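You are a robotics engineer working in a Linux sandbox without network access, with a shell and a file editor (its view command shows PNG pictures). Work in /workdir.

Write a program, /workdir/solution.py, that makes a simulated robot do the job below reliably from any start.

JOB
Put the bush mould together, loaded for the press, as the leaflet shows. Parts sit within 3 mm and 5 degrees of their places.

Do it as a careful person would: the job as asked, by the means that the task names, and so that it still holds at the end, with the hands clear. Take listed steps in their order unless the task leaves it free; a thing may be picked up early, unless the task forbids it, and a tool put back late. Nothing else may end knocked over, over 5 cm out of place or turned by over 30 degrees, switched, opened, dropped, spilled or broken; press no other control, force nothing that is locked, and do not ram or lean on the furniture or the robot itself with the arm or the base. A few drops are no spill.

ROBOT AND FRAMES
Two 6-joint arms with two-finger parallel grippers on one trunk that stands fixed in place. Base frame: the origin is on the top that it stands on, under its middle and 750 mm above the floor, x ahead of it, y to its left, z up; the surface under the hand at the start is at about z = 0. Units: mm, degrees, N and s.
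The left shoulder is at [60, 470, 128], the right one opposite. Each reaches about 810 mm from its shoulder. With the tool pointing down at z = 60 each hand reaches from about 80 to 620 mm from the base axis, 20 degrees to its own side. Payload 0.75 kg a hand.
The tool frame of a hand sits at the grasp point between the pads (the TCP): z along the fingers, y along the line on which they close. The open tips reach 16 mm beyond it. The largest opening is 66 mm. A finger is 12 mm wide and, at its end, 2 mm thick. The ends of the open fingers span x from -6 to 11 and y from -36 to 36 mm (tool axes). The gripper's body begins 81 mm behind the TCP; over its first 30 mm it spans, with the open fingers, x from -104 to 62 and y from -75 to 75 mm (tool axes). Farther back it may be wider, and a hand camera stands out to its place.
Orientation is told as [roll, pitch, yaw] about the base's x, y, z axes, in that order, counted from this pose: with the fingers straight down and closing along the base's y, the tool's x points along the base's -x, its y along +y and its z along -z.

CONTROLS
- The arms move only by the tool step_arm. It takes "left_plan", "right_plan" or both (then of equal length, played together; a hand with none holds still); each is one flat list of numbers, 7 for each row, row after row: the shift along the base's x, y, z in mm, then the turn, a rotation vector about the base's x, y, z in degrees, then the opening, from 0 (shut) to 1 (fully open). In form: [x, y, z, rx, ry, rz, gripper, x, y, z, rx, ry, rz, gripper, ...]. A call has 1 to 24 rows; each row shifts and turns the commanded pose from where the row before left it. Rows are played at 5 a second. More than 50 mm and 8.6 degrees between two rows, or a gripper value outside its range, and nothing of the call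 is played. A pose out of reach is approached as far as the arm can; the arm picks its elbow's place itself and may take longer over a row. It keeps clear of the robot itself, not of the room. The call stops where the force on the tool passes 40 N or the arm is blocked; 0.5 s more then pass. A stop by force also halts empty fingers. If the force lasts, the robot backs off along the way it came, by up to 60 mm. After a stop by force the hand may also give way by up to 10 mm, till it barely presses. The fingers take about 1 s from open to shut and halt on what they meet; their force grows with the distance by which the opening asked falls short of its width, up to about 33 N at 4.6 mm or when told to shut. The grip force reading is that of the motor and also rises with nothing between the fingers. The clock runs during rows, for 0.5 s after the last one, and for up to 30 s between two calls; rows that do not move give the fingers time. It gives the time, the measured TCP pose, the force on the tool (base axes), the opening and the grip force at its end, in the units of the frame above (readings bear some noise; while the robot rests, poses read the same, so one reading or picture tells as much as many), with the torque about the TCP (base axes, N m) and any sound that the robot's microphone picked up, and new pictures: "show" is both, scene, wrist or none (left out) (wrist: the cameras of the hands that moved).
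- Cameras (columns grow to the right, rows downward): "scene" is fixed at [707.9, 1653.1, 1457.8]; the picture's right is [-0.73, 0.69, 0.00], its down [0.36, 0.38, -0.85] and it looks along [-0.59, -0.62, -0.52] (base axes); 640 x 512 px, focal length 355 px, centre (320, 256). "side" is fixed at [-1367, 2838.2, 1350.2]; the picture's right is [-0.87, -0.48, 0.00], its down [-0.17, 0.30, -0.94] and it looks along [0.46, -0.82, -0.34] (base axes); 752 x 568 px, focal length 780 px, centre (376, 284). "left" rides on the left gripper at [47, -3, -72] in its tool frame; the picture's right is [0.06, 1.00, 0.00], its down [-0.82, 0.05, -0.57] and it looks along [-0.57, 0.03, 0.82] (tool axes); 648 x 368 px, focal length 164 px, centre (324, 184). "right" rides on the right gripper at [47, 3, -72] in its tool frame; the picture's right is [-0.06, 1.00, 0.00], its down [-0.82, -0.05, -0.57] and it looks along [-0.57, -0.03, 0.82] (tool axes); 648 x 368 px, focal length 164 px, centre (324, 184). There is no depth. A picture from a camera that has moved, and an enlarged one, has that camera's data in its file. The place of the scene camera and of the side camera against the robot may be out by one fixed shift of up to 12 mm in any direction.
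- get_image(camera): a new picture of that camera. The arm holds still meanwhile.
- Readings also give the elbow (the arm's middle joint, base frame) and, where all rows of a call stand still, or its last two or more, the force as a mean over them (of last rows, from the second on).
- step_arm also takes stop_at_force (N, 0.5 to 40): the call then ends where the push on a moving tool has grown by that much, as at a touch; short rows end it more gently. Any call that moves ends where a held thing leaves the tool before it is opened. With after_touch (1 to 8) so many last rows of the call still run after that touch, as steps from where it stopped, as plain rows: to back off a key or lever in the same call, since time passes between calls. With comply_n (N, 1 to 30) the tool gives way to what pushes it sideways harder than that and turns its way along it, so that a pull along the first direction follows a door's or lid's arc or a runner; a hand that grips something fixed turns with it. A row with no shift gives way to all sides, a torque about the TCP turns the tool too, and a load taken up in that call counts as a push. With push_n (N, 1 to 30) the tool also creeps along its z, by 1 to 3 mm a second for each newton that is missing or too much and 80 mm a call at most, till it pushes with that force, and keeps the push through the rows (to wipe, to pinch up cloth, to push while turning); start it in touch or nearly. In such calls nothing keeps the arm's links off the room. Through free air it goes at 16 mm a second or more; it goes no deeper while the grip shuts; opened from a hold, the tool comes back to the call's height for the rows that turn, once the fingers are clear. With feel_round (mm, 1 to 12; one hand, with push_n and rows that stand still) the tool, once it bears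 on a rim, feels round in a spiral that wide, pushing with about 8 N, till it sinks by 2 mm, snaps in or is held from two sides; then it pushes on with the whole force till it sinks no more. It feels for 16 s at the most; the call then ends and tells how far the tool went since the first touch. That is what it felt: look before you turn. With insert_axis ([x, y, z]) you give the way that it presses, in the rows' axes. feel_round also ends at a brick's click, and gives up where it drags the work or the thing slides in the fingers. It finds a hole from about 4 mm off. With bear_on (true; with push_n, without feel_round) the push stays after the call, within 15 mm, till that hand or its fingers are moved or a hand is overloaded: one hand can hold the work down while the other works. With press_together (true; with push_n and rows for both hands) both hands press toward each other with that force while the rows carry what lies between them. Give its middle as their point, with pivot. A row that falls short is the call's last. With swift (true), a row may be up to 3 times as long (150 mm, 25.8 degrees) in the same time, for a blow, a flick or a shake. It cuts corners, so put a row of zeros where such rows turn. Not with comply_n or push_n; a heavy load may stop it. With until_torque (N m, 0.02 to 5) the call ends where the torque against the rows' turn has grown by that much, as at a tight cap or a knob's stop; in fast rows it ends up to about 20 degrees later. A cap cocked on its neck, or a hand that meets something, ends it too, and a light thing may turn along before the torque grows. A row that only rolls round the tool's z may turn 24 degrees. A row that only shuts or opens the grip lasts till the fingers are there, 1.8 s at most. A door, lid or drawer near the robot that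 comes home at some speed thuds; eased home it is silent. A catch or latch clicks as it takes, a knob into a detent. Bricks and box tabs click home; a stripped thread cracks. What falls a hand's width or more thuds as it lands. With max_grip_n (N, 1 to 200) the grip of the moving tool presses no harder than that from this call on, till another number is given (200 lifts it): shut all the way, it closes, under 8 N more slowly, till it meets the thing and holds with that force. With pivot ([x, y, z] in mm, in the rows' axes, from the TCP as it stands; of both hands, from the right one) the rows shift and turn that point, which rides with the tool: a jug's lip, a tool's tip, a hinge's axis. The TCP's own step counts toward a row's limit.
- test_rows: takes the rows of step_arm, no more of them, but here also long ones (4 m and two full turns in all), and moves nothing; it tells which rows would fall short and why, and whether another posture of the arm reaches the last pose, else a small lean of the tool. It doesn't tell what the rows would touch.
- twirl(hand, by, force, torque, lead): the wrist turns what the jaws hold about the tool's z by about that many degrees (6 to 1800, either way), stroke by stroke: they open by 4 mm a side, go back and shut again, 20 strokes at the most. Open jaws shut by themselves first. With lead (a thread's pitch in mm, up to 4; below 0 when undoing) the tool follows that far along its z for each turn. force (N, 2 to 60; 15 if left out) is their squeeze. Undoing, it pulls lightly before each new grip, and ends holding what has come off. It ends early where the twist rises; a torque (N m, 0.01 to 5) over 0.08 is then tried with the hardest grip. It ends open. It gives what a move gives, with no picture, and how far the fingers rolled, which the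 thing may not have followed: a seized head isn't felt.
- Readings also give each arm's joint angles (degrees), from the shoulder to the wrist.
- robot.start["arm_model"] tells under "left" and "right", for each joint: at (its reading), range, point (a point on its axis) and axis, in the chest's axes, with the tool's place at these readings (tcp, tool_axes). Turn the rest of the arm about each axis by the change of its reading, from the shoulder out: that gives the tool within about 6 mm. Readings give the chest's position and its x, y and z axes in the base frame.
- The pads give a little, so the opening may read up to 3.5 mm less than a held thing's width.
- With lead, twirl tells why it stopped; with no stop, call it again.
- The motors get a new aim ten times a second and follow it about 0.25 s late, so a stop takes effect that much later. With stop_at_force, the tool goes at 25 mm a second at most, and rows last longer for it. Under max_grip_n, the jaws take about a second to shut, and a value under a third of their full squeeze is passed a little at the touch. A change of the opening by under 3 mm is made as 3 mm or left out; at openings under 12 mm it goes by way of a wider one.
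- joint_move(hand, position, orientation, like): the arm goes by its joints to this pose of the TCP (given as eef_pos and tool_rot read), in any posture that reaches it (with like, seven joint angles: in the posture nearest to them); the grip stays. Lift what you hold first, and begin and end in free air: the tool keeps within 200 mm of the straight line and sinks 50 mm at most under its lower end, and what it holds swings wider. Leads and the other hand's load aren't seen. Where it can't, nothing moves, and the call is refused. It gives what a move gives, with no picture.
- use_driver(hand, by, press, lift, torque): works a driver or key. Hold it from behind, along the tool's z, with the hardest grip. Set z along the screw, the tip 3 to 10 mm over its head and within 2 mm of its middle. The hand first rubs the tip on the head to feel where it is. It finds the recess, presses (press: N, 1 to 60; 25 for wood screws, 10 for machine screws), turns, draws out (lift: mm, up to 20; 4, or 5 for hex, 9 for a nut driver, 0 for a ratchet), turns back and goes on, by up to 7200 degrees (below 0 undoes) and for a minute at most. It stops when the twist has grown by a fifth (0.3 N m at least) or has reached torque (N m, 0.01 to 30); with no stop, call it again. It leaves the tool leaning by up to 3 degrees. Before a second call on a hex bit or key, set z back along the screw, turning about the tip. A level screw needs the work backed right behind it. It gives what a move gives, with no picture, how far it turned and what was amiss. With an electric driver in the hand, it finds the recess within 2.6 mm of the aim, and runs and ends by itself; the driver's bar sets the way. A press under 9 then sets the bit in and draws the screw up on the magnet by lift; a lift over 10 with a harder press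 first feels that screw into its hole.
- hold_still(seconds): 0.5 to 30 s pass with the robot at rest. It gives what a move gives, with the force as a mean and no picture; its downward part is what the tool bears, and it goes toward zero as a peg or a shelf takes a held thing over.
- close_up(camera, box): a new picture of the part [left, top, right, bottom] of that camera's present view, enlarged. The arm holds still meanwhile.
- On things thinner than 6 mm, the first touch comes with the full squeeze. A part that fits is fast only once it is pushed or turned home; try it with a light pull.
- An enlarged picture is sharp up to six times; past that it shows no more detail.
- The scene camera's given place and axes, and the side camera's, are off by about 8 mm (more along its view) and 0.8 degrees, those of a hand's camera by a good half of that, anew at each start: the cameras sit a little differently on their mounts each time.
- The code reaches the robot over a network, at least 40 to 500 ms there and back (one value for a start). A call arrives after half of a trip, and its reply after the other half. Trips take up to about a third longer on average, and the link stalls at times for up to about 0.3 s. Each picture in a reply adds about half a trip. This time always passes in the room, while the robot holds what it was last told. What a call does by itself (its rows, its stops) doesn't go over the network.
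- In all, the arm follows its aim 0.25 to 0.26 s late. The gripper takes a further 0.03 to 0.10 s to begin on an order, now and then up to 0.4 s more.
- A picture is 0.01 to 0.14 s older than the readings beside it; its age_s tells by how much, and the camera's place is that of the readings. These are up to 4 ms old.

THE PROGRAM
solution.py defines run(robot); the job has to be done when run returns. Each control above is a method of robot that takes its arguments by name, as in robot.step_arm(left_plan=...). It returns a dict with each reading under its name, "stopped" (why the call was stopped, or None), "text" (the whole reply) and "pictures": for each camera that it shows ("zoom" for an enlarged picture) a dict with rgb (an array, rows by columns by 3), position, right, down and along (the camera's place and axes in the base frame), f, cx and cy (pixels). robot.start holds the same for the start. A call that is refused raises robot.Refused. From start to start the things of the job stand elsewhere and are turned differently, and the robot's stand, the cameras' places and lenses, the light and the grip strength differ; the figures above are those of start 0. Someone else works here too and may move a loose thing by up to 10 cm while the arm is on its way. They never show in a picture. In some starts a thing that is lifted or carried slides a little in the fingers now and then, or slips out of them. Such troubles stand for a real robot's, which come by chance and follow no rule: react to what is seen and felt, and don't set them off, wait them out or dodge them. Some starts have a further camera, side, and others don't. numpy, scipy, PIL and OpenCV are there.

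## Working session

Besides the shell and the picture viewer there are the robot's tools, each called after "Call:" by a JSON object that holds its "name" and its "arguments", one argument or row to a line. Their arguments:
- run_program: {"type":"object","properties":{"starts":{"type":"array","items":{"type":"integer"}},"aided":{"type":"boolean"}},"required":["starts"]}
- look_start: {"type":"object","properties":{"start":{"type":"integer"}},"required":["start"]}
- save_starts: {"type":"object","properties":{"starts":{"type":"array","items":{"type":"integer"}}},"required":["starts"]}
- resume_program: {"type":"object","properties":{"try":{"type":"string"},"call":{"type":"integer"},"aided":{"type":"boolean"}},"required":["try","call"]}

Start 0 reads:
time_s: 0.0
left_eef_pos: [338.8, 97.8, 250.2]
left_tool_rot: [0.7, 0.5, -0.3]
left_contact_force: [-0.1, 0.1, 0.1]
left_wrist_torque: [0.02, -0.03, 0.0]
left_opening: 66.0
left_grasp_force: 0.0
left_joint angles: [53.2, 24.1, 0.0, 51.9, 0.0, 104.9, 52.8]
left_elbow: [166.1, 328.0, 377.0]
right_eef_pos: [297.6, -190.9, 268.1]
right_tool_rot: [-0.5, 0.4, 0.2]
right_contact_force: [0.1, 0.3, 0.5]
right_wrist_torque: [-0.04, -0.02, 0.0]
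right_opening: 66.0
right_grasp_force: 0.1
right_joint angles: [49.6, 2.4, 0.0, 79.4, 0.0, 98.9, 49.4]
right_elbow: [106.9, -415.1, 424.9]
chest position: [0.2, -0.1, 127.9]
chest axes: [[1.0, -0.0002, 0.0], [0.0002, 1.0, 0.0], [0.0, 0.0, 1.0]]
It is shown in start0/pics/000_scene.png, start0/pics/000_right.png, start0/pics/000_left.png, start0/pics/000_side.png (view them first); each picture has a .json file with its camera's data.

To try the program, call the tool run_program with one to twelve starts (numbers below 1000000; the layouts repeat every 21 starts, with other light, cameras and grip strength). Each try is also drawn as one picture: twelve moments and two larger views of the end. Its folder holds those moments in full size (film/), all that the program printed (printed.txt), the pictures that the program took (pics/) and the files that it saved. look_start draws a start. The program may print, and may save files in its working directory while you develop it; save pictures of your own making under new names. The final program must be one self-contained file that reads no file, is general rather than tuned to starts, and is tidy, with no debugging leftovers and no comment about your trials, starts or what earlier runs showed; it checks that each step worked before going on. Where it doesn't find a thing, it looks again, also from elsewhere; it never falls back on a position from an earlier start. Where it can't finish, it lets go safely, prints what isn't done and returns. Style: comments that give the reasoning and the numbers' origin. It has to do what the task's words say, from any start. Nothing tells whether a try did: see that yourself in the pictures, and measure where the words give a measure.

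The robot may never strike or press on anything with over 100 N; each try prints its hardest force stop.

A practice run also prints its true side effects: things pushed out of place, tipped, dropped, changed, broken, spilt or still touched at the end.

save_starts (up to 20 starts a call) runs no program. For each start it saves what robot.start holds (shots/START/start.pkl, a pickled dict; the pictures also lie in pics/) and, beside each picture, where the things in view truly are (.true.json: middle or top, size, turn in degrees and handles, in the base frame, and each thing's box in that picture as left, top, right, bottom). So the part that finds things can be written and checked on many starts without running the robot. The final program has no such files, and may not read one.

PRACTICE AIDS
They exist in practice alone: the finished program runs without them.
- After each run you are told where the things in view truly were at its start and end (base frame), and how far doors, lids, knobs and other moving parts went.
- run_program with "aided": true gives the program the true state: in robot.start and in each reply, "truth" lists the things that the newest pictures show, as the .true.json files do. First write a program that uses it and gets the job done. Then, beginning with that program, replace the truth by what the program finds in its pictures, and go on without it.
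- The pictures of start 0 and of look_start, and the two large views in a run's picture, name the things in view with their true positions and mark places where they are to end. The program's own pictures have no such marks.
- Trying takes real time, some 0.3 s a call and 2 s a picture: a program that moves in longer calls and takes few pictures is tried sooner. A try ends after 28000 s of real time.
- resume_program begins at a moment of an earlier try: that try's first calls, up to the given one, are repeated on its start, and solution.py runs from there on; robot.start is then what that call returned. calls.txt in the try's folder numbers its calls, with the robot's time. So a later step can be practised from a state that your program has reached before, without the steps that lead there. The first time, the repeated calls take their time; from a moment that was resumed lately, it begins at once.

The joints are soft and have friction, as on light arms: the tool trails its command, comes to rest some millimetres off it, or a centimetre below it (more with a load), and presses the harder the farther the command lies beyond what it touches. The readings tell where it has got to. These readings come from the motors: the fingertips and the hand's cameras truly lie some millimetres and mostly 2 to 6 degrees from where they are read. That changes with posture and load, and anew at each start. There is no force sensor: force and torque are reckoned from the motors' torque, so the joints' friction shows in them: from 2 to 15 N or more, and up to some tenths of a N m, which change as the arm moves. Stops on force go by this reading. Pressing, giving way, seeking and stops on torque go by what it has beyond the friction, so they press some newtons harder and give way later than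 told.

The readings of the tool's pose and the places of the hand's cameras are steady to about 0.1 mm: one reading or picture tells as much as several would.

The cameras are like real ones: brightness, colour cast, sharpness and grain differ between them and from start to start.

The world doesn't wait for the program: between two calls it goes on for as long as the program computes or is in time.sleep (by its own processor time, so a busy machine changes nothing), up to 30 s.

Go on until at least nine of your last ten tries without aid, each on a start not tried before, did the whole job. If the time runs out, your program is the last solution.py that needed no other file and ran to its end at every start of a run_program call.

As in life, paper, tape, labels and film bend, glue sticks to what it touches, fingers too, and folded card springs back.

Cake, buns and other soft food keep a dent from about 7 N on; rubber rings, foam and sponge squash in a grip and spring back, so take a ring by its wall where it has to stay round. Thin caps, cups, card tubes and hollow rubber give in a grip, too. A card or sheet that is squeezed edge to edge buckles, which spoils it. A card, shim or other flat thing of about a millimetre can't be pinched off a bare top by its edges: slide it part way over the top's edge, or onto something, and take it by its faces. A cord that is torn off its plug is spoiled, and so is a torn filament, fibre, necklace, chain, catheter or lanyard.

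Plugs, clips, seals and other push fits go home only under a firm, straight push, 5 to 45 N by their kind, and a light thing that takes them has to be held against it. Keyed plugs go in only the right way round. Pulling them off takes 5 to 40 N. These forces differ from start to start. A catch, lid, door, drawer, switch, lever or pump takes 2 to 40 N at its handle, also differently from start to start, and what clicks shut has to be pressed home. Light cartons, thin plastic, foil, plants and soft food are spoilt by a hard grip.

```bash
cd /workdir; ls -laR . | head -50; cat start0/pics/*.json; nproc; free -g; python3 -V
```

```text
.:
total 16
drwxr-xr-x  4 agent agent 4096 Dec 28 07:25 .
drwxr-xr-x 22 root  root  4096 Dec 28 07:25 ..
drwxr-xr-x  2 agent agent 4096 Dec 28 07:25 pics
drwxr-xr-x  3 agent agent 4096 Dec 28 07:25 start0

./pics:
total 8
drwxr-xr-x 2 agent agent 4096 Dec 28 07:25 .
drwxr-xr-x 4 agent agent 4096 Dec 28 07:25 ..

./start0:
total 12
drwxr-xr-x 3 agent agent 4096 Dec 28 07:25 .
drwxr-xr-x 4 agent agent 4096 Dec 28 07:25 ..
drwxr-xr-x 2 agent agent 4096 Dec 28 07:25 pics

./start0/pics:
total 1724
drwxr-xr-x 2 agent agent   4096 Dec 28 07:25 .
drwxr-xr-x 3 agent agent   4096 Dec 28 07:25 ..
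-rw-r--r-- 1 agent agent    193 Jan  1  1970 000_left.json
-rw-r--r-- 1 agent agent 342702 Jan  1  1970 000_left.png
-rw-r--r-- 1 agent agent    197 Jan  1  1970 000_right.json
-rw-r--r-- 1 agent agent 358978 Jan  1  1970 000_right.png
-rw-r--r-- 1 agent agent    193 Jan  1  1970 000_scene.json
-rw-r--r-- 1 agent agent 447742 Jan  1  1970 000_scene.png
-rw-r--r-- 1 agent agent    200 Jan  1  1970 000_side.json
-rw-r--r-- 1 agent agent 583169 Jan  1  1970 000_side.png
{"position": [292.1, 93.5, 322.2], "right": [-0.0531, 0.9985, 0.0121], "down": [0.8234, 0.037, 0.5662], "along": [0.5649, 0.0401, -0.8242], "f": 163.5, "cx": 324.0, "cy": 184.0, "age_s": 0.028}{"position": [250.5, -187.5, 340.0], "right": [0.0571, 0.9983, -0.0118], "down": [0.8224, -0.0403, 0.5674], "along": [0.5659, -0.042, -0.8234], "f": 163.5, "cx": 324.0, "cy": 184.0, "age_s": 0.028}{"position": [707.9, 1653.1, 1457.8], "right": [-0.7272, 0.6865, 0.0], "down": [0.3587, 0.38, -0.8526], "along": [-0.5853, -0.62, -0.5225], "f": 355.3, "cx": 320.0, "cy": 256.0, "age_s": 0.083}{"position": [-1367.0, 2838.2, 1350.2], "right": [-0.8746, -0.4848, 0.0], "down": [-0.1672, 0.3017, -0.9386], "along": [0.4551, -0.8209, -0.3449], "f": 780.3, "cx": 376.0, "cy": 284.0, "age_s": 0.067}2
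               total        used        free      shared  buff/cache   available
Mem:               3           0           3           0           0           3
Swap:              0           0           0
Python 3.13.15
```

View /workdir/start0/pics/000_scene.png

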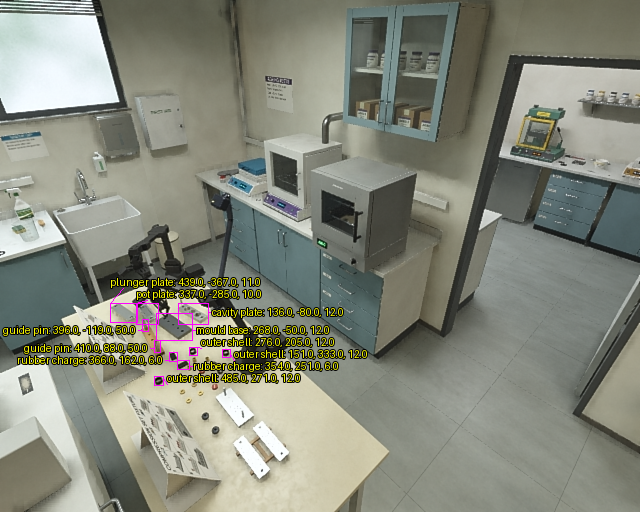

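View /workdir/start0/pics/000_right.png

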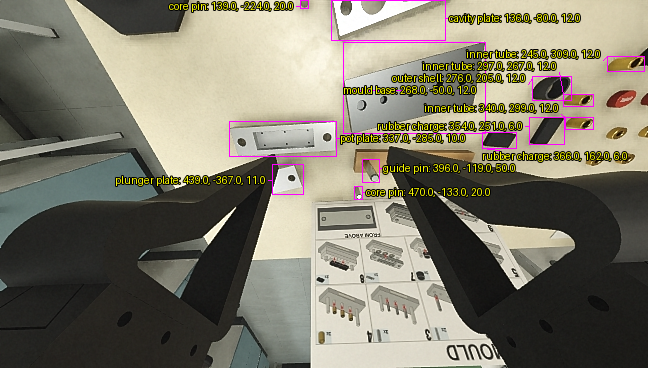

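View /workdir/start0/pics/000_left.png

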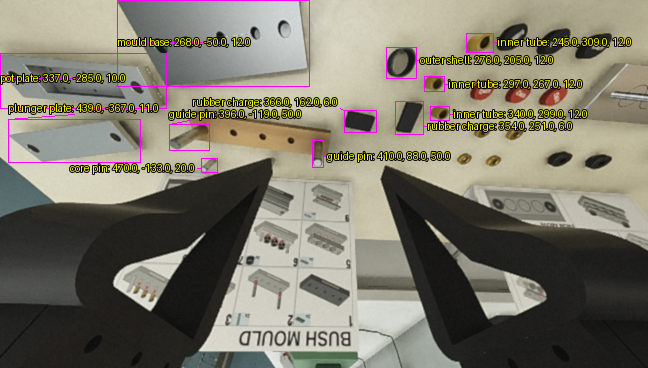

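View /workdir/start0/pics/000_side.png

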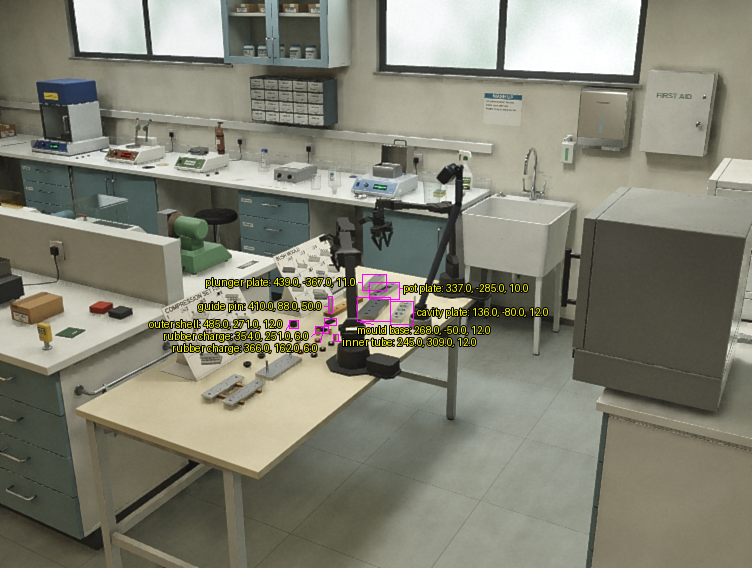

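Call:
{"name": "save_starts", "arguments": {
  "starts": [0,1,2,3,4,5,6,7,8,9,10,11,12,13,14,15,16,17,18,19]
}}

```text
shots/0: start.pkl, pics/000_scene.true.json, pics/000_right.true.json, pics/000_left.true.json, pics/000_side.true.json
shots/1: start.pkl, pics/000_scene.true.json, pics/000_right.true.json, pics/000_left.true.json, pics/000_side.true.json
shots/2: start.pkl, pics/000_scene.true.json, pics/000_right.true.json, pics/000_left.true.json, pics/000_side.true.json
shots/3: start.pkl, pics/000_scene.true.json, pics/000_right.true.json, pics/000_left.true.json, pics/000_side.true.json
shots/4: start.pkl, pics/000_scene.true.json, pics/000_right.true.json, pics/000_left.true.json, pics/000_side.true.json
shots/5: start.pkl, pics/000_scene.true.json, pics/000_right.true.json, pics/000_left.true.json, pics/000_side.true.json
shots/6: start.pkl, pics/000_scene.true.json, pics/000_right.true.json, pics/000_left.true.json, pics/000_side.true.json
shots/7: start.pkl, pics/000_scene.true.json, pics/000_right.true.json, pics/000_left.true.json, pics/000_side.true.json
shots/8: start.pkl, pics/000_scene.true.json, pics/000_right.true.json, pics/000_left.true.json
shots/9: start.pkl, pics/000_scene.true.json, pics/000_right.true.json, pics/000_left.true.json, pics/000_side.true.json
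shots/10: start.pkl, pics/000_scene.true.json, pics/000_right.true.json, pics/000_left.true.json, pics/000_side.true.json
shots/11: start.pkl, pics/000_scene.true.json, pics/000_right.true.json, pics/000_left.true.json, pics/000_side.true.json
shots/12: start.pkl, pics/000_scene.true.json, pics/000_right.true.json, pics/000_left.true.json, pics/000_side.true.json
shots/13: start.pkl, pics/000_scene.true.json, pics/000_right.true.json, pics/000_left.true.json, pics/000_side.true.json
shots/14: start.pkl, pics/000_scene.true.json, pics/000_right.true.json, pics/000_left.true.json, pics/000_side.true.json
shots/15: start.pkl, pics/000_scene.true.json, pics/000_right.true.json, pics/000_left.true.json, pics/000_side.true.json
shots/16: start.pkl, pics/000_scene.true.json, pics/000_right.true.json, pics/000_left.true.json, pics/000_side.true.json
shots/17: start.pkl, pics/000_scene.true.json, pics/000_right.true.json, pics/000_left.true.json, pics/000_side.true.json
shots/18: start.pkl, pics/000_scene.true.json, pics/000_right.true.json, pics/000_left.true.json, pics/000_side.true.json
shots/19: start.pkl, pics/000_scene.true.json, pics/000_right.true.json, pics/000_left.true.json, pics/000_side.true.json
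```

```bash
cd /workdir; ls shots/0 shots/0/pics; cat shots/0/pics/000_right.true.json; echo; cat shots/0/pics/000_left.true.json; python3 -c "
import pickle
d=pickle.load(open('shots/0/start.pkl','rb'))
for k,v in d.items():
    if k!='pictures': print(k,v)
    else:
        for c,p in v.items(): print(c,{a:(b if a!='rgb' else b.shape) for a,b in p.items()})
"
```

```text
shots/0:
pics
start.pkl

shots/0/pics:
000_left.json
000_left.png
000_left.true.json
000_right.json
000_right.png
000_right.true.json
000_scene.json
000_scene.png
000_scene.true.json
000_side.json
000_side.png
000_side.true.json
{"time_s": 0.0, "things": [{"name": "mould base", "centre": [268.0, -50.0, 12.0], "size": [220.0, 90.0, 24.0], "yaw": -80.0, "tilt": 0, "foot_top_z": [0.0, 24.0], "box": [343, 42, 485, 133]}, {"name": "guide pin", "centre": [410.0, 88.0, 50.0], "size": [16.0, 16.0, 87.0], "yaw": -94.0, "tilt": 0, "foot_top_z": [6.0, 93.0]}, {"name": "guide pin", "centre": [396.0, -119.0, 50.0], "size": [16.0, 16.0, 87.0], "yaw": -94.0, "tilt": 0, "foot_top_z": [6.0, 93.0], "box": [362, 159, 379, 182]}, {"name": "core pin", "centre": [470.0, -133.0, 20.0], "size": [12.0, 12.0, 40.0], "yaw": -92.0, "tilt": 0, "foot_top_z": [0.0, 41.0], "box": [354, 186, 362, 199]}, {"name": "inner tube", "centre": [340.0, 299.0, 12.0], "size": [19.0, 19.0, 24.0], "yaw": -71.0, "tilt": 0, "foot_top_z": [0.0, 24.0], "box": [565, 117, 593, 129]}, {"name": "outer shell", "centre": [485.0, 271.0, 12.0], "size": [36.0, 36.0, 24.0], "yaw": -179.0, "tilt": 0, "foot_top_z": [0.0, 24.0]}, {"name": "inner tube", "centre": [297.0, 267.0, 12.0], "size": [19.0, 19.0, 24.0], "yaw": -11.0, "tilt": 0, "foot_top_z": [0.0, 24.0], "box": [563, 94, 593, 106]}, {"name": "outer shell", "centre": [276.0, 205.0, 12.0], "size": [36.0, 36.0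, 24.0], "yaw": 104.0, "tilt": 0, "foot_top_z": [0.0, 24.0], "box": [532, 76, 571, 100]}, {"name": "core pin", "centre": [139.0, -224.0, 20.0], "size": [12.0, 12.0, 40.0], "yaw": 111.0, "tilt": 0, "foot_top_z": [0.0, 41.0], "box": [300, 0, 308, 8]}, {"name": "inner tube", "centre": [245.0, 309.0, 12.0], "size": [19.0, 19.0, 24.0], "yaw": 106.0, "tilt": 0, "foot_top_z": [0.0, 24.0], "box": [607, 56, 644, 71]}, {"name": "outer shell", "centre": [151.0, 333.0, 12.0], "size": [36.0, 36.0, 24.0], "yaw": 77.0, "tilt": 0, "foot_top_z": [0.0, 24.0]}, {"name": "cavity plate", "centre": [136.0, -80.0, 12.0], "size": [204.0, 56.0, 24.0], "yaw": -77.0, "tilt": 0, "foot_top_z": [0.0, 24.0], "box": [331, 0, 445, 40]}, {"name": "pot plate", "centre": [337.0, -285.0, 10.0], "size": [204.0, 56.0, 20.0], "yaw": -90.0, "tilt": 0, "foot_top_z": [0.0, 20.0], "box": [229, 121, 336, 156]}, {"name": "rubber charge", "centre": [354.0, 251.0, 6.0], "size": [52.0, 29.0, 12.0], "yaw": 177.0, "tilt": 0, "foot_top_z": [0.0, 12.0], "box": [529, 117, 564, 144]}, {"name": "rubber charge", "centre": [366.0, 162.0, 6.0], "size": [52.0, 29.0, 12.0], "yaw": -98.0, "tilt": 0, "foot_top_z": [0.0, 12.0], "box": [482, 132, 516, 148]}, {"name": "plunger plate", "centre": [439.0, -367.0, 11.0], "size": [204.0, 56.0, 22.0], "yaw": 101.0, "tilt": 0, "foot_top_z": [0.0, 22.0], "box": [272, 164, 303, 194]}]}
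{"time_s": 0.0, "things": [{"name": "mould base", "centre": [268.0, -50.0, 12.0], "size": [220.0, 90.0, 24.0], "yaw": -80.0, "tilt": 0, "foot_top_z": [0.0, 24.0], "box": [117, 0, 309, 86]}, {"name": "guide pin", "centre": [410.0, 88.0, 50.0], "size": [16.0, 16.0, 87.0], "yaw": -94.0, "tilt": 0, "foot_top_z": [6.0, 93.0], "box": [312, 140, 323, 167]}, {"name": "guide pin", "centre": [396.0, -119.0, 50.0], "size": [16.0, 16.0, 87.0], "yaw": -94.0, "tilt": 0, "foot_top_z": [6.0, 93.0], "box": [169, 124, 209, 150]}, {"name": "core pin", "centre": [470.0, -133.0, 20.0], "size": [12.0, 12.0, 40.0], "yaw": -92.0, "tilt": 0, "foot_top_z": [0.0, 41.0], "box": [201, 158, 217, 172]}, {"name": "inner tube", "centre": [340.0, 299.0, 12.0], "size": [19.0, 19.0, 24.0], "yaw": -71.0, "tilt": 0, "foot_top_z": [0.0, 24.0], "box": [430, 106, 449, 120]}, {"name": "outer shell", "centre": [485.0, 271.0, 12.0], "size": [36.0, 36.0, 24.0], "yaw": -179.0, "tilt": 0, "foot_top_z": [0.0, 24.0]}, {"name": "inner tube", "centre": [297.0, 267.0, 12.0], "size": [19.0, 19.0, 24.0], "yaw": -11.0, "tilt": 0, "foot_top_z": [0.0, 24.0], "box": [424, 76, 444, 91]}, {"name": "outer shell", "centre": [276.0, 205.0, 12.0], "size": [36.0, 36.0, 24.0], "yaw": 104.0, "tilt": 0, "foot_top_z": [0.0, 24.0], "box": [386, 47, 416, 78]}, {"name": "core pin", "centre": [139.0, -224.0, 20.0], "size": [12.0, 12.0, 40.0], "yaw": 111.0, "tilt": 0, "foot_top_z": [0.0, 41.0]}, {"name": "inner tube", "centre": [245.0, 309.0, 12.0], "size": [19.0, 19.0, 24.0], "yaw": 106.0, "tilt": 0, "foot_top_z": [0.0, 24.0], "box": [466, 33, 493, 52]}, {"name": "outer shell", "centre": [151.0, 333.0, 12.0], "size": [36.0, 36.0, 24.0], "yaw": 77.0, "tilt": 0, "foot_top_z": [0.0, 24.0]}, {"name": "cavity plate", "centre": [136.0, -80.0, 12.0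], "size": [204.0, 56.0, 24.0], "yaw": -77.0, "tilt": 0, "foot_top_z": [0.0, 24.0]}, {"name": "pot plate", "centre": [337.0, -285.0, 10.0], "size": [204.0, 56.0, 20.0], "yaw": -90.0, "tilt": 0, "foot_top_z": [0.0, 20.0], "box": [0, 53, 166, 108]}, {"name": "rubber charge", "centre": [354.0, 251.0, 6.0], "size": [52.0, 29.0, 12.0], "yaw": 177.0, "tilt": 0, "foot_top_z": [0.0, 12.0], "box": [395, 101, 423, 134]}, {"name": "rubber charge", "centre": [366.0, 162.0, 6.0], "size": [52.0, 29.0, 12.0], "yaw": -98.0, "tilt": 0, "foot_top_z": [0.0, 12.0], "box": [344, 110, 376, 132]}, {"name": "plunger plate", "centre": [439.0, -367.0, 11.0], "size": [204.0, 56.0, 22.0], "yaw": 101.0, "tilt": 0, "foot_top_z": [0.0, 22.0], "box": [8, 119, 140, 162]}]}stopped None
text time_s: 0.0
left_eef_pos: [338.8, 97.8, 250.2]
left_tool_rot: [0.7, 0.5, -0.3]
left_contact_force: [-0.1, 0.1, 0.1]
left_wrist_torque: [0.02, -0.03, 0.0]
left_opening: 66.0
left_grasp_force: 0.0
left_joint angles: [53.2, 24.1, 0.0, 51.9, 0.0, 104.9, 52.8]
left_elbow: [166.1, 328.0, 377.0]
right_eef_pos: [297.6, -190.9, 268.1]
right_tool_rot: [-0.5, 0.4, 0.2]
right_contact_force: [0.1, 0.3, 0.5]
right_wrist_torque: [-0.04, -0.02, 0.0]
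right_opening: 66.0
right_grasp_force: 0.1
right_joint angles: [49.6, 2.4, 0.0, 79.4, 0.0, 98.9, 49.4]
right_elbow: [106.9, -415.1, 424.9]
chest position: [0.2, -0.1, 127.9]
chest axes: [[1.0, -0.0002, 0.0], [0.0002, 1.0, 0.0], [0.0, 0.0, 1.0]]
time_s 0.0
left_eef_pos [338.8, 97.8, 250.2]
left_tool_rot [0.7, 0.5, -0.3]
left_contact_force [-0.1, 0.1, 0.1]
left_wrist_torque [0.02, -0.03, 0.0]
left_opening 66.0
left_grasp_force 0.0
left_joint angles [53.2, 24.1, 0.0, 51.9, 0.0, 104.9, 52.8]
left_elbow [166.1, 328.0, 377.0]
right_eef_pos [297.6, -190.9, 268.1]
right_tool_rot [-0.5, 0.4, 0.2]
right_contact_force [0.1, 0.3, 0.5]
right_wrist_torque [-0.04, -0.02, 0.0]
right_opening 66.0
right_grasp_force 0.1
right_joint angles [49.6, 2.4, 0.0, 79.4, 0.0, 98.9, 49.4]
right_elbow [106.9, -415.1, 424.9]
chest position [0.2, -0.1, 127.9]
chest axes [[1.0, -0.0002, 0.0], [0.0002, 1.0, 0.0], [0.0, 0.0, 1.0]]
scene {'position': array([ 707.9, 1653.1, 1457.8]), 'right': array([-0.7272,  0.6865,  0.    ]), 'down': array([ 0.3587,  0.38  , -0.8526]), 'along': array([-0.5853, -0.62  , -0.5225]), 'f': 355.3, 'cx': 320.0, 'cy': 256.0, 'age_s': 0.083, 'rgb': (512, 640, 3)}
right {'position': array([ 250.5, -187.5,  340. ]), 'right': array([ 0.0571,  0.9983, -0.0118]), 'down': array([ 0.8224, -0.0403,  0.5674]), 'along': array([ 0.5659, -0.042 , -0.8234]), 'f': 163.5, 'cx': 324.0, 'cy': 184.0, 'age_s': 0.028, 'rgb': (368, 648, 3)}
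left {'position': array([292.1,  93.5, 322.2]), 'right': array([-0.0531,  0.9985,  0.0121]), 'down': array([0.8234, 0.037 , 0.5662]), 'along': array([ 0.5649,  0.0401, -0.8242]), 'f': 163.5, 'cx': 324.0, 'cy': 184.0, 'age_s': 0.028, 'rgb': (368, 648, 3)}
side {'position': array([-1367. ,  2838.2,  1350.2]), 'right': array([-0.8746, -0.4848,  0.    ]), 'down': array([-0.1672,  0.3017, -0.9386]), 'along': array([ 0.4551, -0.8209, -0.3449]), 'f': 780.3, 'cx': 376.0, 'cy': 284.0, 'age_s': 0.067, 'rgb': (568, 752, 3)}
arm_model {'left': {'at': [53.16, 24.14, 0.0, 51.88, 0.0, 104.92, 52.82], 'range': [[-175.0, 175.0], [-104.0, 70.0], [0.0, 0.0], [2.0, 178.0], [-175.0, 175.0], [-105.0, 126.0], [-175.0, 175.0]], 'point': [[60.0, 470.0, -48.0], [60.0, 470.0, 0.0], [60.0, 470.0, 0.0], [166.2, 328.3, 249.4], [282.5, 173.0, 297.8], [340.7, 95.3, 321.9], [339.7, 96.7, 217.2]], 'axis': [[0.0, 0.0, -1.0], [0.8003, 0.5996, 0.0], [0.0, 0.0, 0.0], [0.8003, 0.5996, 0.0], [-0.5818, 0.7766, -0.2416], [0.8003, 0.5996, -0.0001], [0.0099, -0.0131, 0.9999]], 'slides': [False, False, False, False, False, False, False], 'tcp': [338.8, 97.9, 122.2], 'tool_axes': [[-0.9999, 0.0051, 0.0091], [0.0053, 0.9999, 0.013], [-0.0091, 0.0131, -0.9999]]}, 'right': {'at': [49.63, 2.42, 0.0, 79.41, 0.01, 98.9, 49.35], 'range': [[-175.0, 175.0], [-104.0, 70.0], [0.0, 0.0], [2.0, 178.0], [-175.0, 175.0], [-105.0, 126.0], [-175.0, 175.0]], 'point': [[60.0, -470.0, -48.0], [60.0, -470.0, 0.0], [60.0, -470.0, 0.0], [106.8, -415.0, 297.3], [235.0, -264.2, 325.7], [299.1, -188.8, 339.9], [298.2, -189.8, 235.1]], 'axis': [[0.0, 0.0, 1.0], [-0.7618, 0.6478, 0.0], [0.0, 0.0, 0.0], [-0.7618, 0.6478, 0.0], [0.6412, 0.7541, 0.1421], [-0.7619, 0.6477, 0.0002], [-0.0084, -0.0096, -0.9999]], 'slides': [False, False, False, False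, False, False, False], 'tcp': [297.5, -190.7, 140.1], 'tool_axes': [[-1.0, -0.004, 0.0077], [-0.0041, 0.9999, -0.0095], [-0.0076, -0.0096, -0.9999]]}}
```

```bash
cd /workdir; cat > solution.py <<'EOF'
import numpy as np
from PIL import Image
def run(robot):
    r = robot.close_up(camera="right", box=[300,190,520,368])
    Image.fromarray(r["pictures"]["zoom"]["rgb"]).save("z_r.png")
    print({k:v for k,v in r["pictures"]["zoom"].items() if k!="rgb"}, r["pictures"]["zoom"]["rgb"].shape)
    print(r["text"])
    r = robot.close_up(camera="left", box=[200,170,380,368])
    Image.fromarray(r["pictures"]["zoom"]["rgb"]).save("z_l.png")
    r = robot.close_up(camera="side", box=[250,220,370,320])
    Image.fromarray(r["pictures"]["zoom"]["rgb"]).save("z_side.png")
    r = robot.close_up(camera="scene", box=[60,280,260,440])
    Image.fromarray(r["pictures"]["zoom"]["rgb"]).save("z_scene.png")
    r = robot.step_arm(left_plan=[0,0,20,0,-8,0,1]*4, right_plan=[0,-20,10,0,0,0,1]*4, show="wrist")
    print(r["text"])
    print(r.keys())
    r = robot.get_image(camera="left")
    print(r.keys())
    print(r["text"])
EOF
python3 - <<'EOF'
import json,glob
for s in range(20):
    d=json.load(open(f'/workdir/shots/{s}/pics/000_left.true.json'))
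    print(s)
    for t in sorted(d['things'],key=lambda t:t['name']):
        print('   ',t['name'],t['centre'],t['size'],t['yaw'],t['tilt'],t['foot_top_z'])
    if s>2: break
EOF
```

```text
0
    cavity plate [136.0, -80.0, 12.0] [204.0, 56.0, 24.0] -77.0 0 [0.0, 24.0]
    core pin [470.0, -133.0, 20.0] [12.0, 12.0, 40.0] -92.0 0 [0.0, 41.0]
    core pin [139.0, -224.0, 20.0] [12.0, 12.0, 40.0] 111.0 0 [0.0, 41.0]
    guide pin [410.0, 88.0, 50.0] [16.0, 16.0, 87.0] -94.0 0 [6.0, 93.0]
    guide pin [396.0, -119.0, 50.0] [16.0, 16.0, 87.0] -94.0 0 [6.0, 93.0]
    inner tube [340.0, 299.0, 12.0] [19.0, 19.0, 24.0] -71.0 0 [0.0, 24.0]
    inner tube [297.0, 267.0, 12.0] [19.0, 19.0, 24.0] -11.0 0 [0.0, 24.0]
    inner tube [245.0, 309.0, 12.0] [19.0, 19.0, 24.0] 106.0 0 [0.0, 24.0]
    mould base [268.0, -50.0, 12.0] [220.0, 90.0, 24.0] -80.0 0 [0.0, 24.0]
    outer shell [485.0, 271.0, 12.0] [36.0, 36.0, 24.0] -179.0 0 [0.0, 24.0]
    outer shell [276.0, 205.0, 12.0] [36.0, 36.0, 24.0] 104.0 0 [0.0, 24.0]
    outer shell [151.0, 333.0, 12.0] [36.0, 36.0, 24.0] 77.0 0 [0.0, 24.0]
    plunger plate [439.0, -367.0, 11.0] [204.0, 56.0, 22.0] 101.0 0 [0.0, 22.0]
    pot plate [337.0, -285.0, 10.0] [204.0, 56.0, 20.0] -90.0 0 [0.0, 20.0]
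    rubber charge [354.0, 251.0, 6.0] [52.0, 29.0, 12.0] 177.0 0 [0.0, 12.0]
    rubber charge [366.0, 162.0, 6.0] [52.0, 29.0, 12.0] -98.0 0 [0.0, 12.0]
1
    cavity plate [90.0, -205.0, 12.0] [204.0, 56.0, 24.0] 119.0 0 [0.0, 24.0]
    core pin [149.0, 221.0, 20.0] [12.0, 12.0, 40.0] 40.0 0 [0.0, 41.0]
    core pin [259.0, 166.0, 20.0] [12.0, 12.0, 40.0] 63.0 0 [0.0, 41.0]
    core pin [363.0, -17.0, 20.0] [12.0, 12.0, 40.0] -93.0 0 [0.0, 41.0]
    guide pin [415.0, 74.0, 50.0] [16.0, 16.0, 87.0] -90.0 0 [6.0, 93.0]
    guide pin [415.0, -134.0, 50.0] [16.0, 16.0, 87.0] -90.0 0 [6.0, 93.0]
    inner tube [392.0, 156.0, 12.0] [19.0, 19.0, 24.0] -160.0 0 [0.0, 24.0]
    inner tube [209.0, 244.0, 12.0] [19.0, 19.0, 24.0] 16.0 0 [0.0, 24.0]
    inner tube [157.0, 131.0, 12.0] [19.0, 19.0, 24.0] -51.0 0 [0.0, 24.0]
    mould base [290.0, -30.0, 12.0] [220.0, 90.0, 24.0] -90.0 0 [0.0, 24.0]
    outer shell [333.0, 135.0, 12.0] [36.0, 36.0, 24.0] 89.0 0 [0.0, 24.0]
    outer shell [375.0, 248.0, 12.0] [36.0, 36.0, 24.0] 104.0 0 [0.0, 24.0]
    outer shell [440.0, 340.0, 12.0] [36.0, 36.0, 24.0] -17.0 0 [0.0, 24.0]
    pot plate [341.0, -302.0, 10.0] [204.0, 56.0, 20.0] -99.0 0 [0.0, 20.0]
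    rubber charge [126.0, 22.0, 6.0] [52.0, 29.0, 12.0] 176.0 0 [0.0, 12.0]
    rubber charge [459.0, 226.0, 6.0] [52.0, 29.0, 12.0] -43.0 0 [0.0, 12.0]
2
    cavity plate [171.0, -194.0, 12.0] [204.0, 56.0, 24.0] -79.0 0 [0.0, 24.0]
    core pin [243.0, 169.0, 20.0] [12.0, 12.0, 40.0] 121.0 0 [0.0, 41.0]
    core pin [218.0, -17.0, 20.0] [12.0, 12.0, 40.0] 61.0 0 [0.0, 41.0]
    core pin [424.0, -160.0, 20.0] [12.0, 12.0, 40.0] 92.0 0 [0.0, 41.0]
    guide pin [440.0, 102.0, 50.0] [16.0, 16.0, 87.0] -91.0 0 [6.0, 93.0]
    guide pin [436.0, -106.0, 50.0] [16.0, 16.0, 87.0] -91.0 0 [6.0, 93.0]
    inner tube [165.0, 200.0, 12.0] [19.0, 19.0, 24.0] 11.0 0 [0.0, 24.0]
    inner tube [172.0, 315.0, 12.0] [19.0, 19.0, 24.0] 89.0 0 [0.0, 24.0]
    inner tube [207.0, 81.0, 12.0] [19.0, 19.0, 24.0] 15.0 0 [0.0, 24.0]
    mould base [297.0, -41.0, 12.0] [220.0, 90.0, 24.0] -95.0 0 [0.0, 24.0]
    outer shell [150.0, -29.0, 12.0] [36.0, 36.0, 24.0] 110.0 0 [0.0, 24.0]
    outer shell [59.0, 184.0, 12.0] [36.0, 36.0, 24.0] -143.0 0 [0.0, 24.0]
    outer shell [439.0, 193.0, 12.0] [36.0, 36.0, 24.0] 89.0 0 [0.0, 24.0]
    pot plate [327.0, -310.0, 10.0] [204.0, 56.0, 20.0] -113.0 0 [0.0, 20.0]
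    rubber charge [506.0, 193.0, 6.0] [52.0, 29.0, 12.0] -140.0 0 [0.0, 12.0]
    rubber charge [303.0, 176.0, 6.0] [52.0, 29.0, 12.0] -97.0 0 [0.0, 12.0]
3
    cavity plate [130.0, -224.0, 12.0] [204.0, 56.0, 24.0] -175.0 0 [0.0, 24.0]
    core pin [278.0, 242.0, 20.0] [12.0, 12.0, 40.0] -14.0 0 [0.0, 41.0]
    core pin [280.0, 150.0, 20.0] [12.0, 12.0, 40.0] -66.0 0 [0.0, 41.0]
    core pin [80.0, -8.0, 20.0] [12.0, 12.0, 40.0] -7.0 0 [0.0, 41.0]
    guide pin [415.0, 74.0, 50.0] [16.0, 16.0, 87.0] -90.0 0 [6.0, 93.0]
    guide pin [415.0, -134.0, 50.0] [16.0, 16.0, 87.0] -90.0 0 [6.0, 93.0]
    inner tube [395.0, 128.0, 12.0] [19.0, 19.0, 24.0] 54.0 0 [0.0, 24.0]
    inner tube [389.0, 200.0, 12.0] [19.0, 19.0, 24.0] 102.0 0 [0.0, 24.0]
    inner tube [470.0, 18.0, 12.0] [19.0, 19.0, 24.0] 174.0 0 [0.0, 24.0]
    mould base [307.0, -39.0, 12.0] [220.0, 90.0, 24.0] -80.0 0 [0.0, 24.0]
    outer shell [324.0, 161.0, 12.0] [36.0, 36.0, 24.0] 5.0 0 [0.0, 24.0]
    outer shell [141.0, 4.0, 12.0] [36.0, 36.0, 24.0] -147.0 0 [0.0, 24.0]
    outer shell [193.0, 147.0, 12.0] [36.0, 36.0, 24.0] 12.0 0 [0.0, 24.0]
    pot plate [338.0, -404.0, 10.0] [204.0, 56.0, 20.0] 88.0 0 [0.0, 20.0]
    rubber charge [347.0, 287.0, 6.0] [52.0, 29.0, 12.0] 108.0 0 [0.0, 12.0]
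    rubber charge [185.0, 77.0, 6.0] [52.0, 29.0, 12.0] 50.0 0 [0.0, 12.0]
```

Call:
{"name": "run_program", "arguments": {
  "starts": [0],
  "aided": true
}}

```text
start 0: the program ran to its end; ended at 4 s after 6 calls; force stops 0; side effects: none; picture: runs/002_start0/film.png
truly, at the start (base frame, mm): mould base middle [268.0, -50.0, 12.0], turned -80.0 degrees; guide pin middle [410.0, 88.0, 50.0], turned -94.0 degrees; guide pin middle [396.0, -119.0, 50.0], turned -94.0 degrees; core pin middle [470.0, -133.0, 20.0], turned -92.0 degrees; inner tube middle [340.0, 299.0, 12.0], turned -71.0 degrees; outer shell middle [485.0, 271.0, 12.0], turned -179.0 degrees; inner tube middle [297.0, 267.0, 12.0], turned -11.0 degrees; outer shell middle [276.0, 205.0, 12.0], turned 104.0 degrees; core pin middle [139.0, -224.0, 20.0], turned 111.0 degrees; inner tube middle [245.0, 309.0, 12.0], turned 106.0 degrees; outer shell middle [151.0, 333.0, 12.0], turned 77.0 degrees; cavity plate middle [136.0, -80.0, 12.0], turned -77.0 degrees; pot plate middle [337.0, -285.0, 10.0], turned -90.0 degrees; rubber charge middle [354.0, 251.0, 6.0], turned 177.0 degrees; rubber charge middle [366.0, 162.0, 6.0], turned -98.0 degrees; plunger plate middle [439.0, -367.0, 11.0], turned 101.0 degrees
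truly, at the end (base frame, mm): mould base middle [268.0, -50.0, 12.0], turned -80.0 degrees; guide pin middle [410.0, 88.0, 50.0], turned -94.0 degrees; guide pin middle [396.0, -119.0, 50.0], turned -94.0 degrees; core pin middle [470.0, -133.0, 20.0], turned -92.0 degrees; inner tube middle [340.0, 299.0, 12.0], turned -71.0 degrees; outer shell middle [485.0, 271.0, 12.0], turned -179.0 degrees; core pin middle [460.0, -8.0, 20.0], turned 69.0 degrees; inner tube middle [297.0, 267.0, 12.0], turned -11.0 degrees; outer shell middle [276.0, 205.0, 12.0], turned 104.0 degrees; core pin middle [139.0, -224.0, 20.0], turned 111.0 degrees; inner tube middle [245.0, 309.0, 12.0], turned 106.0 degrees; outer shell middle [151.0, 333.0, 12.0], turned 77.0 degrees; cavity plate middle [136.0, -80.0, 12.0], turned -77.0 degrees; pot plate middle [337.0, -285.0, 10.0], turned -90.0 degrees; rubber charge middle [354.0, 251.0, 6.0], turned 177.0 degrees; rubber charge middle [366.0, 162.0, 6.0], turned -98.0 degrees
{'position': array([ 250.5, -187.4,  340. ]), 'right': array([ 0.0568,  0.9983, -0.0118]), 'down': array([ 0.8224, -0.0401,  0.5674]), 'along': array([ 0.5659, -0.0419, -0.8234]), 'f': 338.1, 'cx': 146.2, 'cy': -12.4, 'age_s': 0.035} (368, 648, 3)
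2.07 times; it has an f, cx and cy of its own
time_s: 3.3
left_eef_pos: [338.5, 95.8, 324.7]
left_tool_rot: [1.6, -30.9, -1.4]
left_contact_force: [2.4, -7.3, 3.4]
left_wrist_torque: [0.05, 0.12, 0.0]
left_opening: 66.0
left_grasp_force: 0.1
left_joint angles: [65.0, 14.0, 0.0, 58.4, -28.2, 93.8, 58.5]
left_elbow: [115.0, 351.9, 404.9]
right_eef_pos: [300.7, -267.8, 309.1]
right_tool_rot: [-0.5, 0.5, 0.2]
right_contact_force: [4.2, 4.1, 3.7]
right_wrist_torque: [0.14, -0.09, 0.0]
right_opening: 66.0
right_grasp_force: 0.1
right_joint angles: [40.0, -6.2, 0.0, 81.5, 0.0, 105.5, 39.8]
right_elbow: [80.0, -452.9, 433.0]
left joints allow a turn about the tool's z of: [230.0, -110.0]
right joints allow a turn about the tool's z of: [130.0, -210.0]
chest position: [0.2, -0.1, 127.9]
chest axes: [[1.0, 0.0, 0.0], [0.0, 1.0, 0.0], [0.0, 0.0, 1.0]]
dict_keys(['stopped', 'text', 'time_s', 'left_eef_pos', 'left_tool_rot', 'left_contact_force', 'left_wrist_torque', 'left_opening', 'left_grasp_force', 'left_joint angles', 'left_elbow', 'right_eef_pos', 'right_tool_rot', 'right_contact_force', 'right_wrist_torque', 'right_opening', 'right_grasp_force', 'right_joint angles', 'right_elbow', "left joints allow a turn about the tool's z of", "right joints allow a turn about the tool's z of", 'chest position', 'chest axes', 'truth', 'pictures'])
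dict_keys(['stopped', 'text', 'taken', 'truth', 'pictures'])
taken
```

```bash
cd /workdir; ls -R runs/002_start0; cat runs/002_start0/calls.txt
```

```text
runs/002_start0:
calls.txt
film
film.png
pics
printed.txt
solution.py
z_l.png
z_r.png
z_scene.png
z_side.png

runs/002_start0/film:
00_0s.png
01_0s.png
02_0s.png
03_0s.png
04_0s.png
05_0s.png
06_4s.png
07_4s.png
08_4s.png
09_4s.png
10_4s.png
11_4s.png

runs/002_start0/pics:
000_left.json
000_left.png
000_right.json
000_right.png
000_scene.json
000_scene.png
000_side.json
000_side.png
001_zoom.json
001_zoom.png
002_zoom.json
002_zoom.png
003_zoom.json
003_zoom.png
004_zoom.json
004_zoom.png
005_left.json
005_left.png
005_right.json
005_right.png
006_left.json
006_left.png
1 0.1 s close_up
2 0.5 s close_up
3 0.9 s close_up
4 1.5 s close_up
5 3.3 s step_arm
6 3.6 s get_image
```

View /workdir/runs/002_start0/film.png

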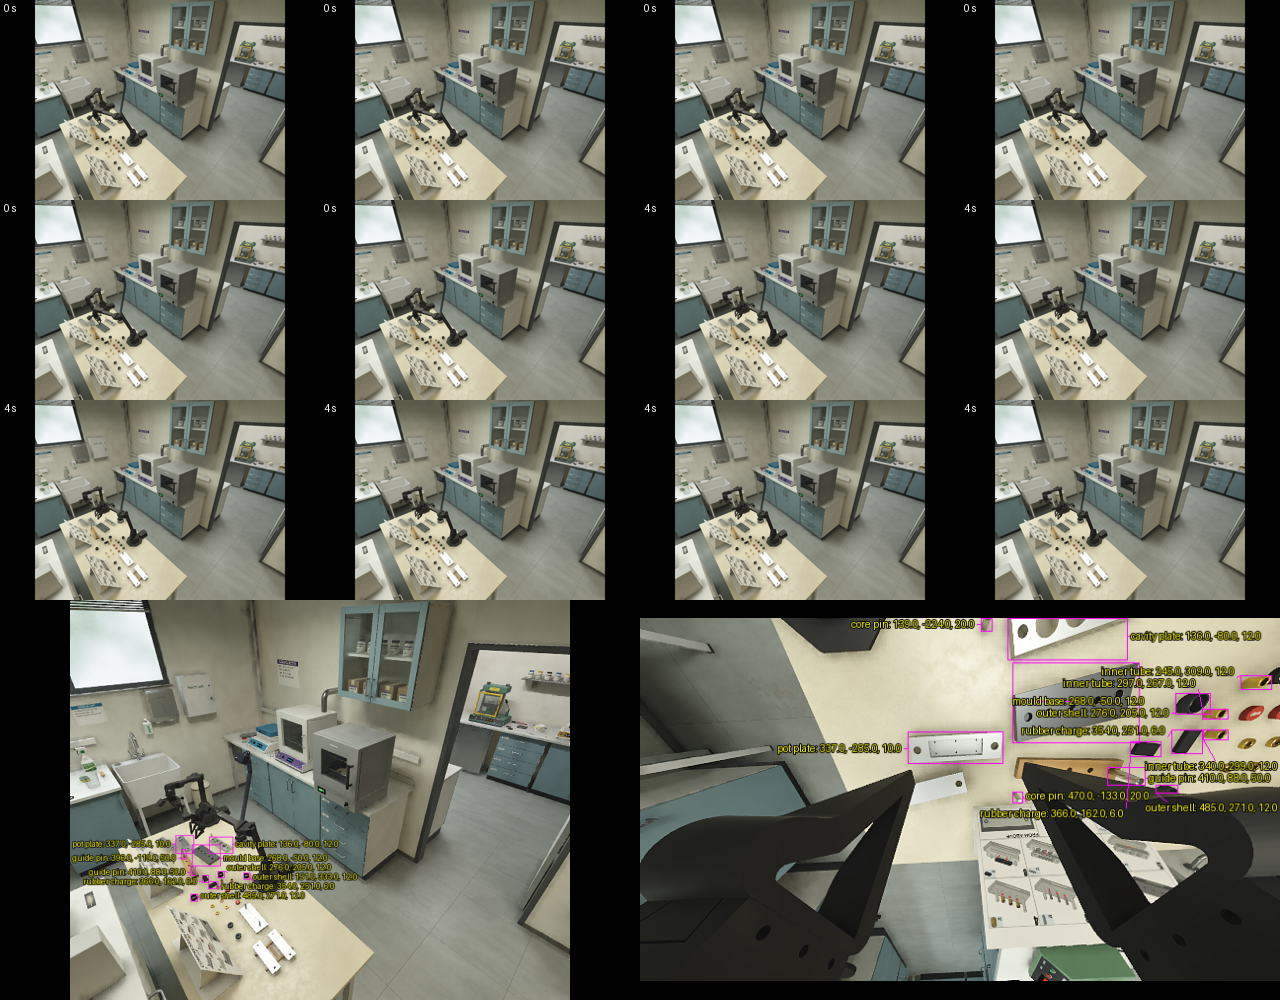

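```bash
cd /workdir/runs/002_start0; python3 -c "
from PIL import Image
a=Image.open('z_r.png').rotate(180); b=Image.open('z_l.png').rotate(180); c=Image.open('pics/005_left.png').rotate(180)
print(a.size,b.size)
W=Image.new('RGB',(1296,736))
W.paste(a,(0,0));W.paste(b,(648,0));W.paste(c,(0,368)); W.paste(Image.open('z_side.png').resize((487,368)),(648,368))
W.save('/tmp/v.png')"
```

```text
(648, 368) (648, 368)
```

View /tmp/v.png

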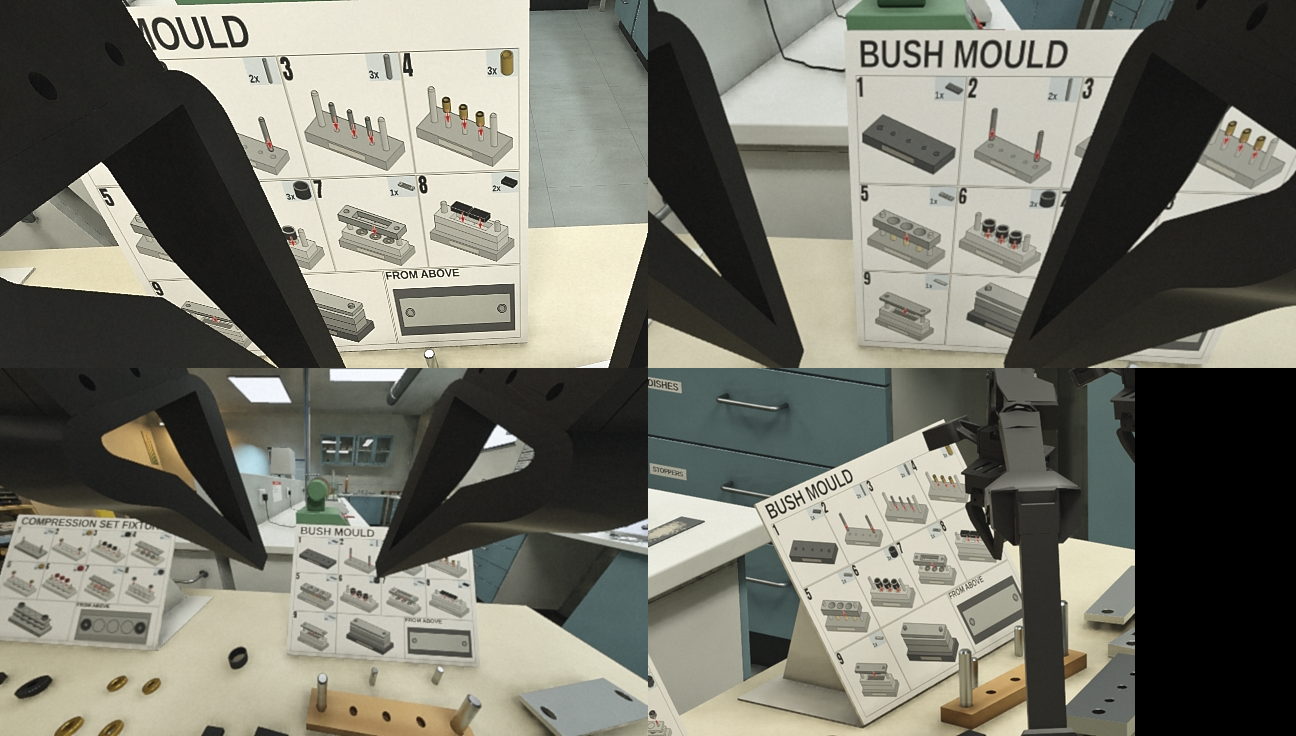

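```bash
cd /workdir; cat > solution.py <<'EOF'
import numpy as np
from PIL import Image
from scipy.spatial.transform import Rotation as Rot
R0=np.diag([-1.,1,-1])
def rmat(rpy): return Rot.from_euler('xyz',rpy,degrees=True).as_matrix()@R0
class H:
    def __init__(s,robot,name):
        s.r=robot; s.n=name; s.p=np.array(robot.start[name+"_eef_pos"]); s.R=rmat(robot.start[name+"_tool_rot"]); s.g=1
    def go(s,p,rpy,show=None):
        p=np.array(p,float); R=rmat(rpy)
        rv=Rot.from_matrix(R@s.R.T).as_rotvec(degrees=True)
        n=int(max(1,np.ceil(np.linalg.norm(p-s.p)/35),np.ceil(np.linalg.norm(rv)/7)))
        row=list((p-s.p)/n)+list(rv/n)+[s.g]
        while n>0:
            k=min(n,22); n-=k
            kw={s.n+"_plan":[float(v) for v in row*k+[0,0,0,0,0,0,s.g]*2]}
            if show and n==0: kw["show"]=show
            r=s.r.step_arm(**kw)
        s.p=p;s.R=R
        print(s.n,p,rpy,r[s.n+"_eef_pos"],r[s.n+"_tool_rot"],r["stopped"])
        return r
def zoom(robot,cam,pic,P,half,name):
    d=np.array(P)-pic["position"]
    u=pic["cx"]+pic["f"]*(d@pic["right"])/(d@pic["along"]); v=pic["cy"]+pic["f"]*(d@pic["down"])/(d@pic["along"])
    box=[max(0,u-half),max(0,v-half*368/648),min(648,u+half),min(368,v+half*368/648)]
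    r=robot.close_up(camera=cam,box=[int(b) for b in box])
    Image.fromarray(r["pictures"]["zoom"]["rgb"]).save(name)
def run(robot):
    L=H(robot,"left");Rh=H(robot,"right")
    Rh.go([300,-330,280],[0,0,0])
    r=L.go([430,0,230],[0,-50,0],"wrist")
    for i,box in enumerate([[200,0,448,140],[220,60,330,122],[320,60,430,122],[220,0,330,62],[320,0,430,62]]):
        r=robot.close_up(camera="left",box=box)
    r=L.go([450,0,200],[0,-70,0],"wrist")
    for i,box in enumerate([[200,0,448,140]]):
        r=robot.close_up(camera="left",box=box)
EOF
```

```text
(no output)
```

Call:
{"name": "run_program", "arguments": {
  "starts": [0],
  "aided": true
}}

```text
start 0: the program ran to its end; ended at 8 s after 9 calls; force stops 0; side effects: none; picture: runs/003_start0/film.png
truly, at the start (base frame, mm): mould base middle [268.0, -50.0, 12.0], turned -80.0 degrees; guide pin middle [410.0, 88.0, 50.0], turned -94.0 degrees; guide pin middle [396.0, -119.0, 50.0], turned -94.0 degrees; core pin middle [470.0, -133.0, 20.0], turned -92.0 degrees; inner tube middle [340.0, 299.0, 12.0], turned -71.0 degrees; outer shell middle [485.0, 271.0, 12.0], turned -179.0 degrees; inner tube middle [297.0, 267.0, 12.0], turned -11.0 degrees; outer shell middle [276.0, 205.0, 12.0], turned 104.0 degrees; core pin middle [139.0, -224.0, 20.0], turned 111.0 degrees; inner tube middle [245.0, 309.0, 12.0], turned 106.0 degrees; outer shell middle [151.0, 333.0, 12.0], turned 77.0 degrees; cavity plate middle [136.0, -80.0, 12.0], turned -77.0 degrees; pot plate middle [337.0, -285.0, 10.0], turned -90.0 degrees; rubber charge middle [354.0, 251.0, 6.0], turned 177.0 degrees; rubber charge middle [366.0, 162.0, 6.0], turned -98.0 degrees; plunger plate middle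 [439.0, -367.0, 11.0], turned 101.0 degrees
truly, at the end (base frame, mm): mould base middle [268.0, -50.0, 12.0], turned -80.0 degrees; guide pin middle [410.0, 88.0, 50.0], turned -94.0 degrees; inner tube middle [340.0, 299.0, 12.0], turned -71.0 degrees; outer shell middle [485.0, 271.0, 12.0], turned -179.0 degrees; inner tube middle [297.0, 267.0, 12.0], turned -11.0 degrees; outer shell middle [276.0, 205.0, 12.0], turned 104.0 degrees; inner tube middle [245.0, 309.0, 12.0], turned 106.0 degrees; outer shell middle [151.0, 333.0, 12.0], turned 77.0 degrees; cavity plate middle [136.0, -80.0, 12.0], turned -77.0 degrees; pot plate middle [337.0, -285.0, 10.0], turned -90.0 degrees; rubber charge middle [354.0, 251.0, 6.0], turned 177.0 degrees; rubber charge middle [366.0, 162.0, 6.0], turned -98.0 degrees; plunger plate middle [439.0, -367.0, 11.0], turned 101.0 degrees; leaflet middle [600.0, -37.0, 133.0], turned -90.0 degrees; pin block middle [403.0, -15.0, 10.0], turned -94.0 degrees; set button middle [301.0, 357.0, 6.0], turned -80.0 degrees
right [ 300. -330.  280.] [0, 0, 0] [300.9, -324.9, 280.8] [0.2, 0.0, 0.0] None
left [430.   0. 230.] [0, -50, 0] [429.2, 0.8, 231.7] [-0.2, -49.9, -0.3] None
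left [450.   0. 200.] [0, -70, 0] [450.4, 2.9, 203.4] [-0.1, -70.0, -0.4] None
```

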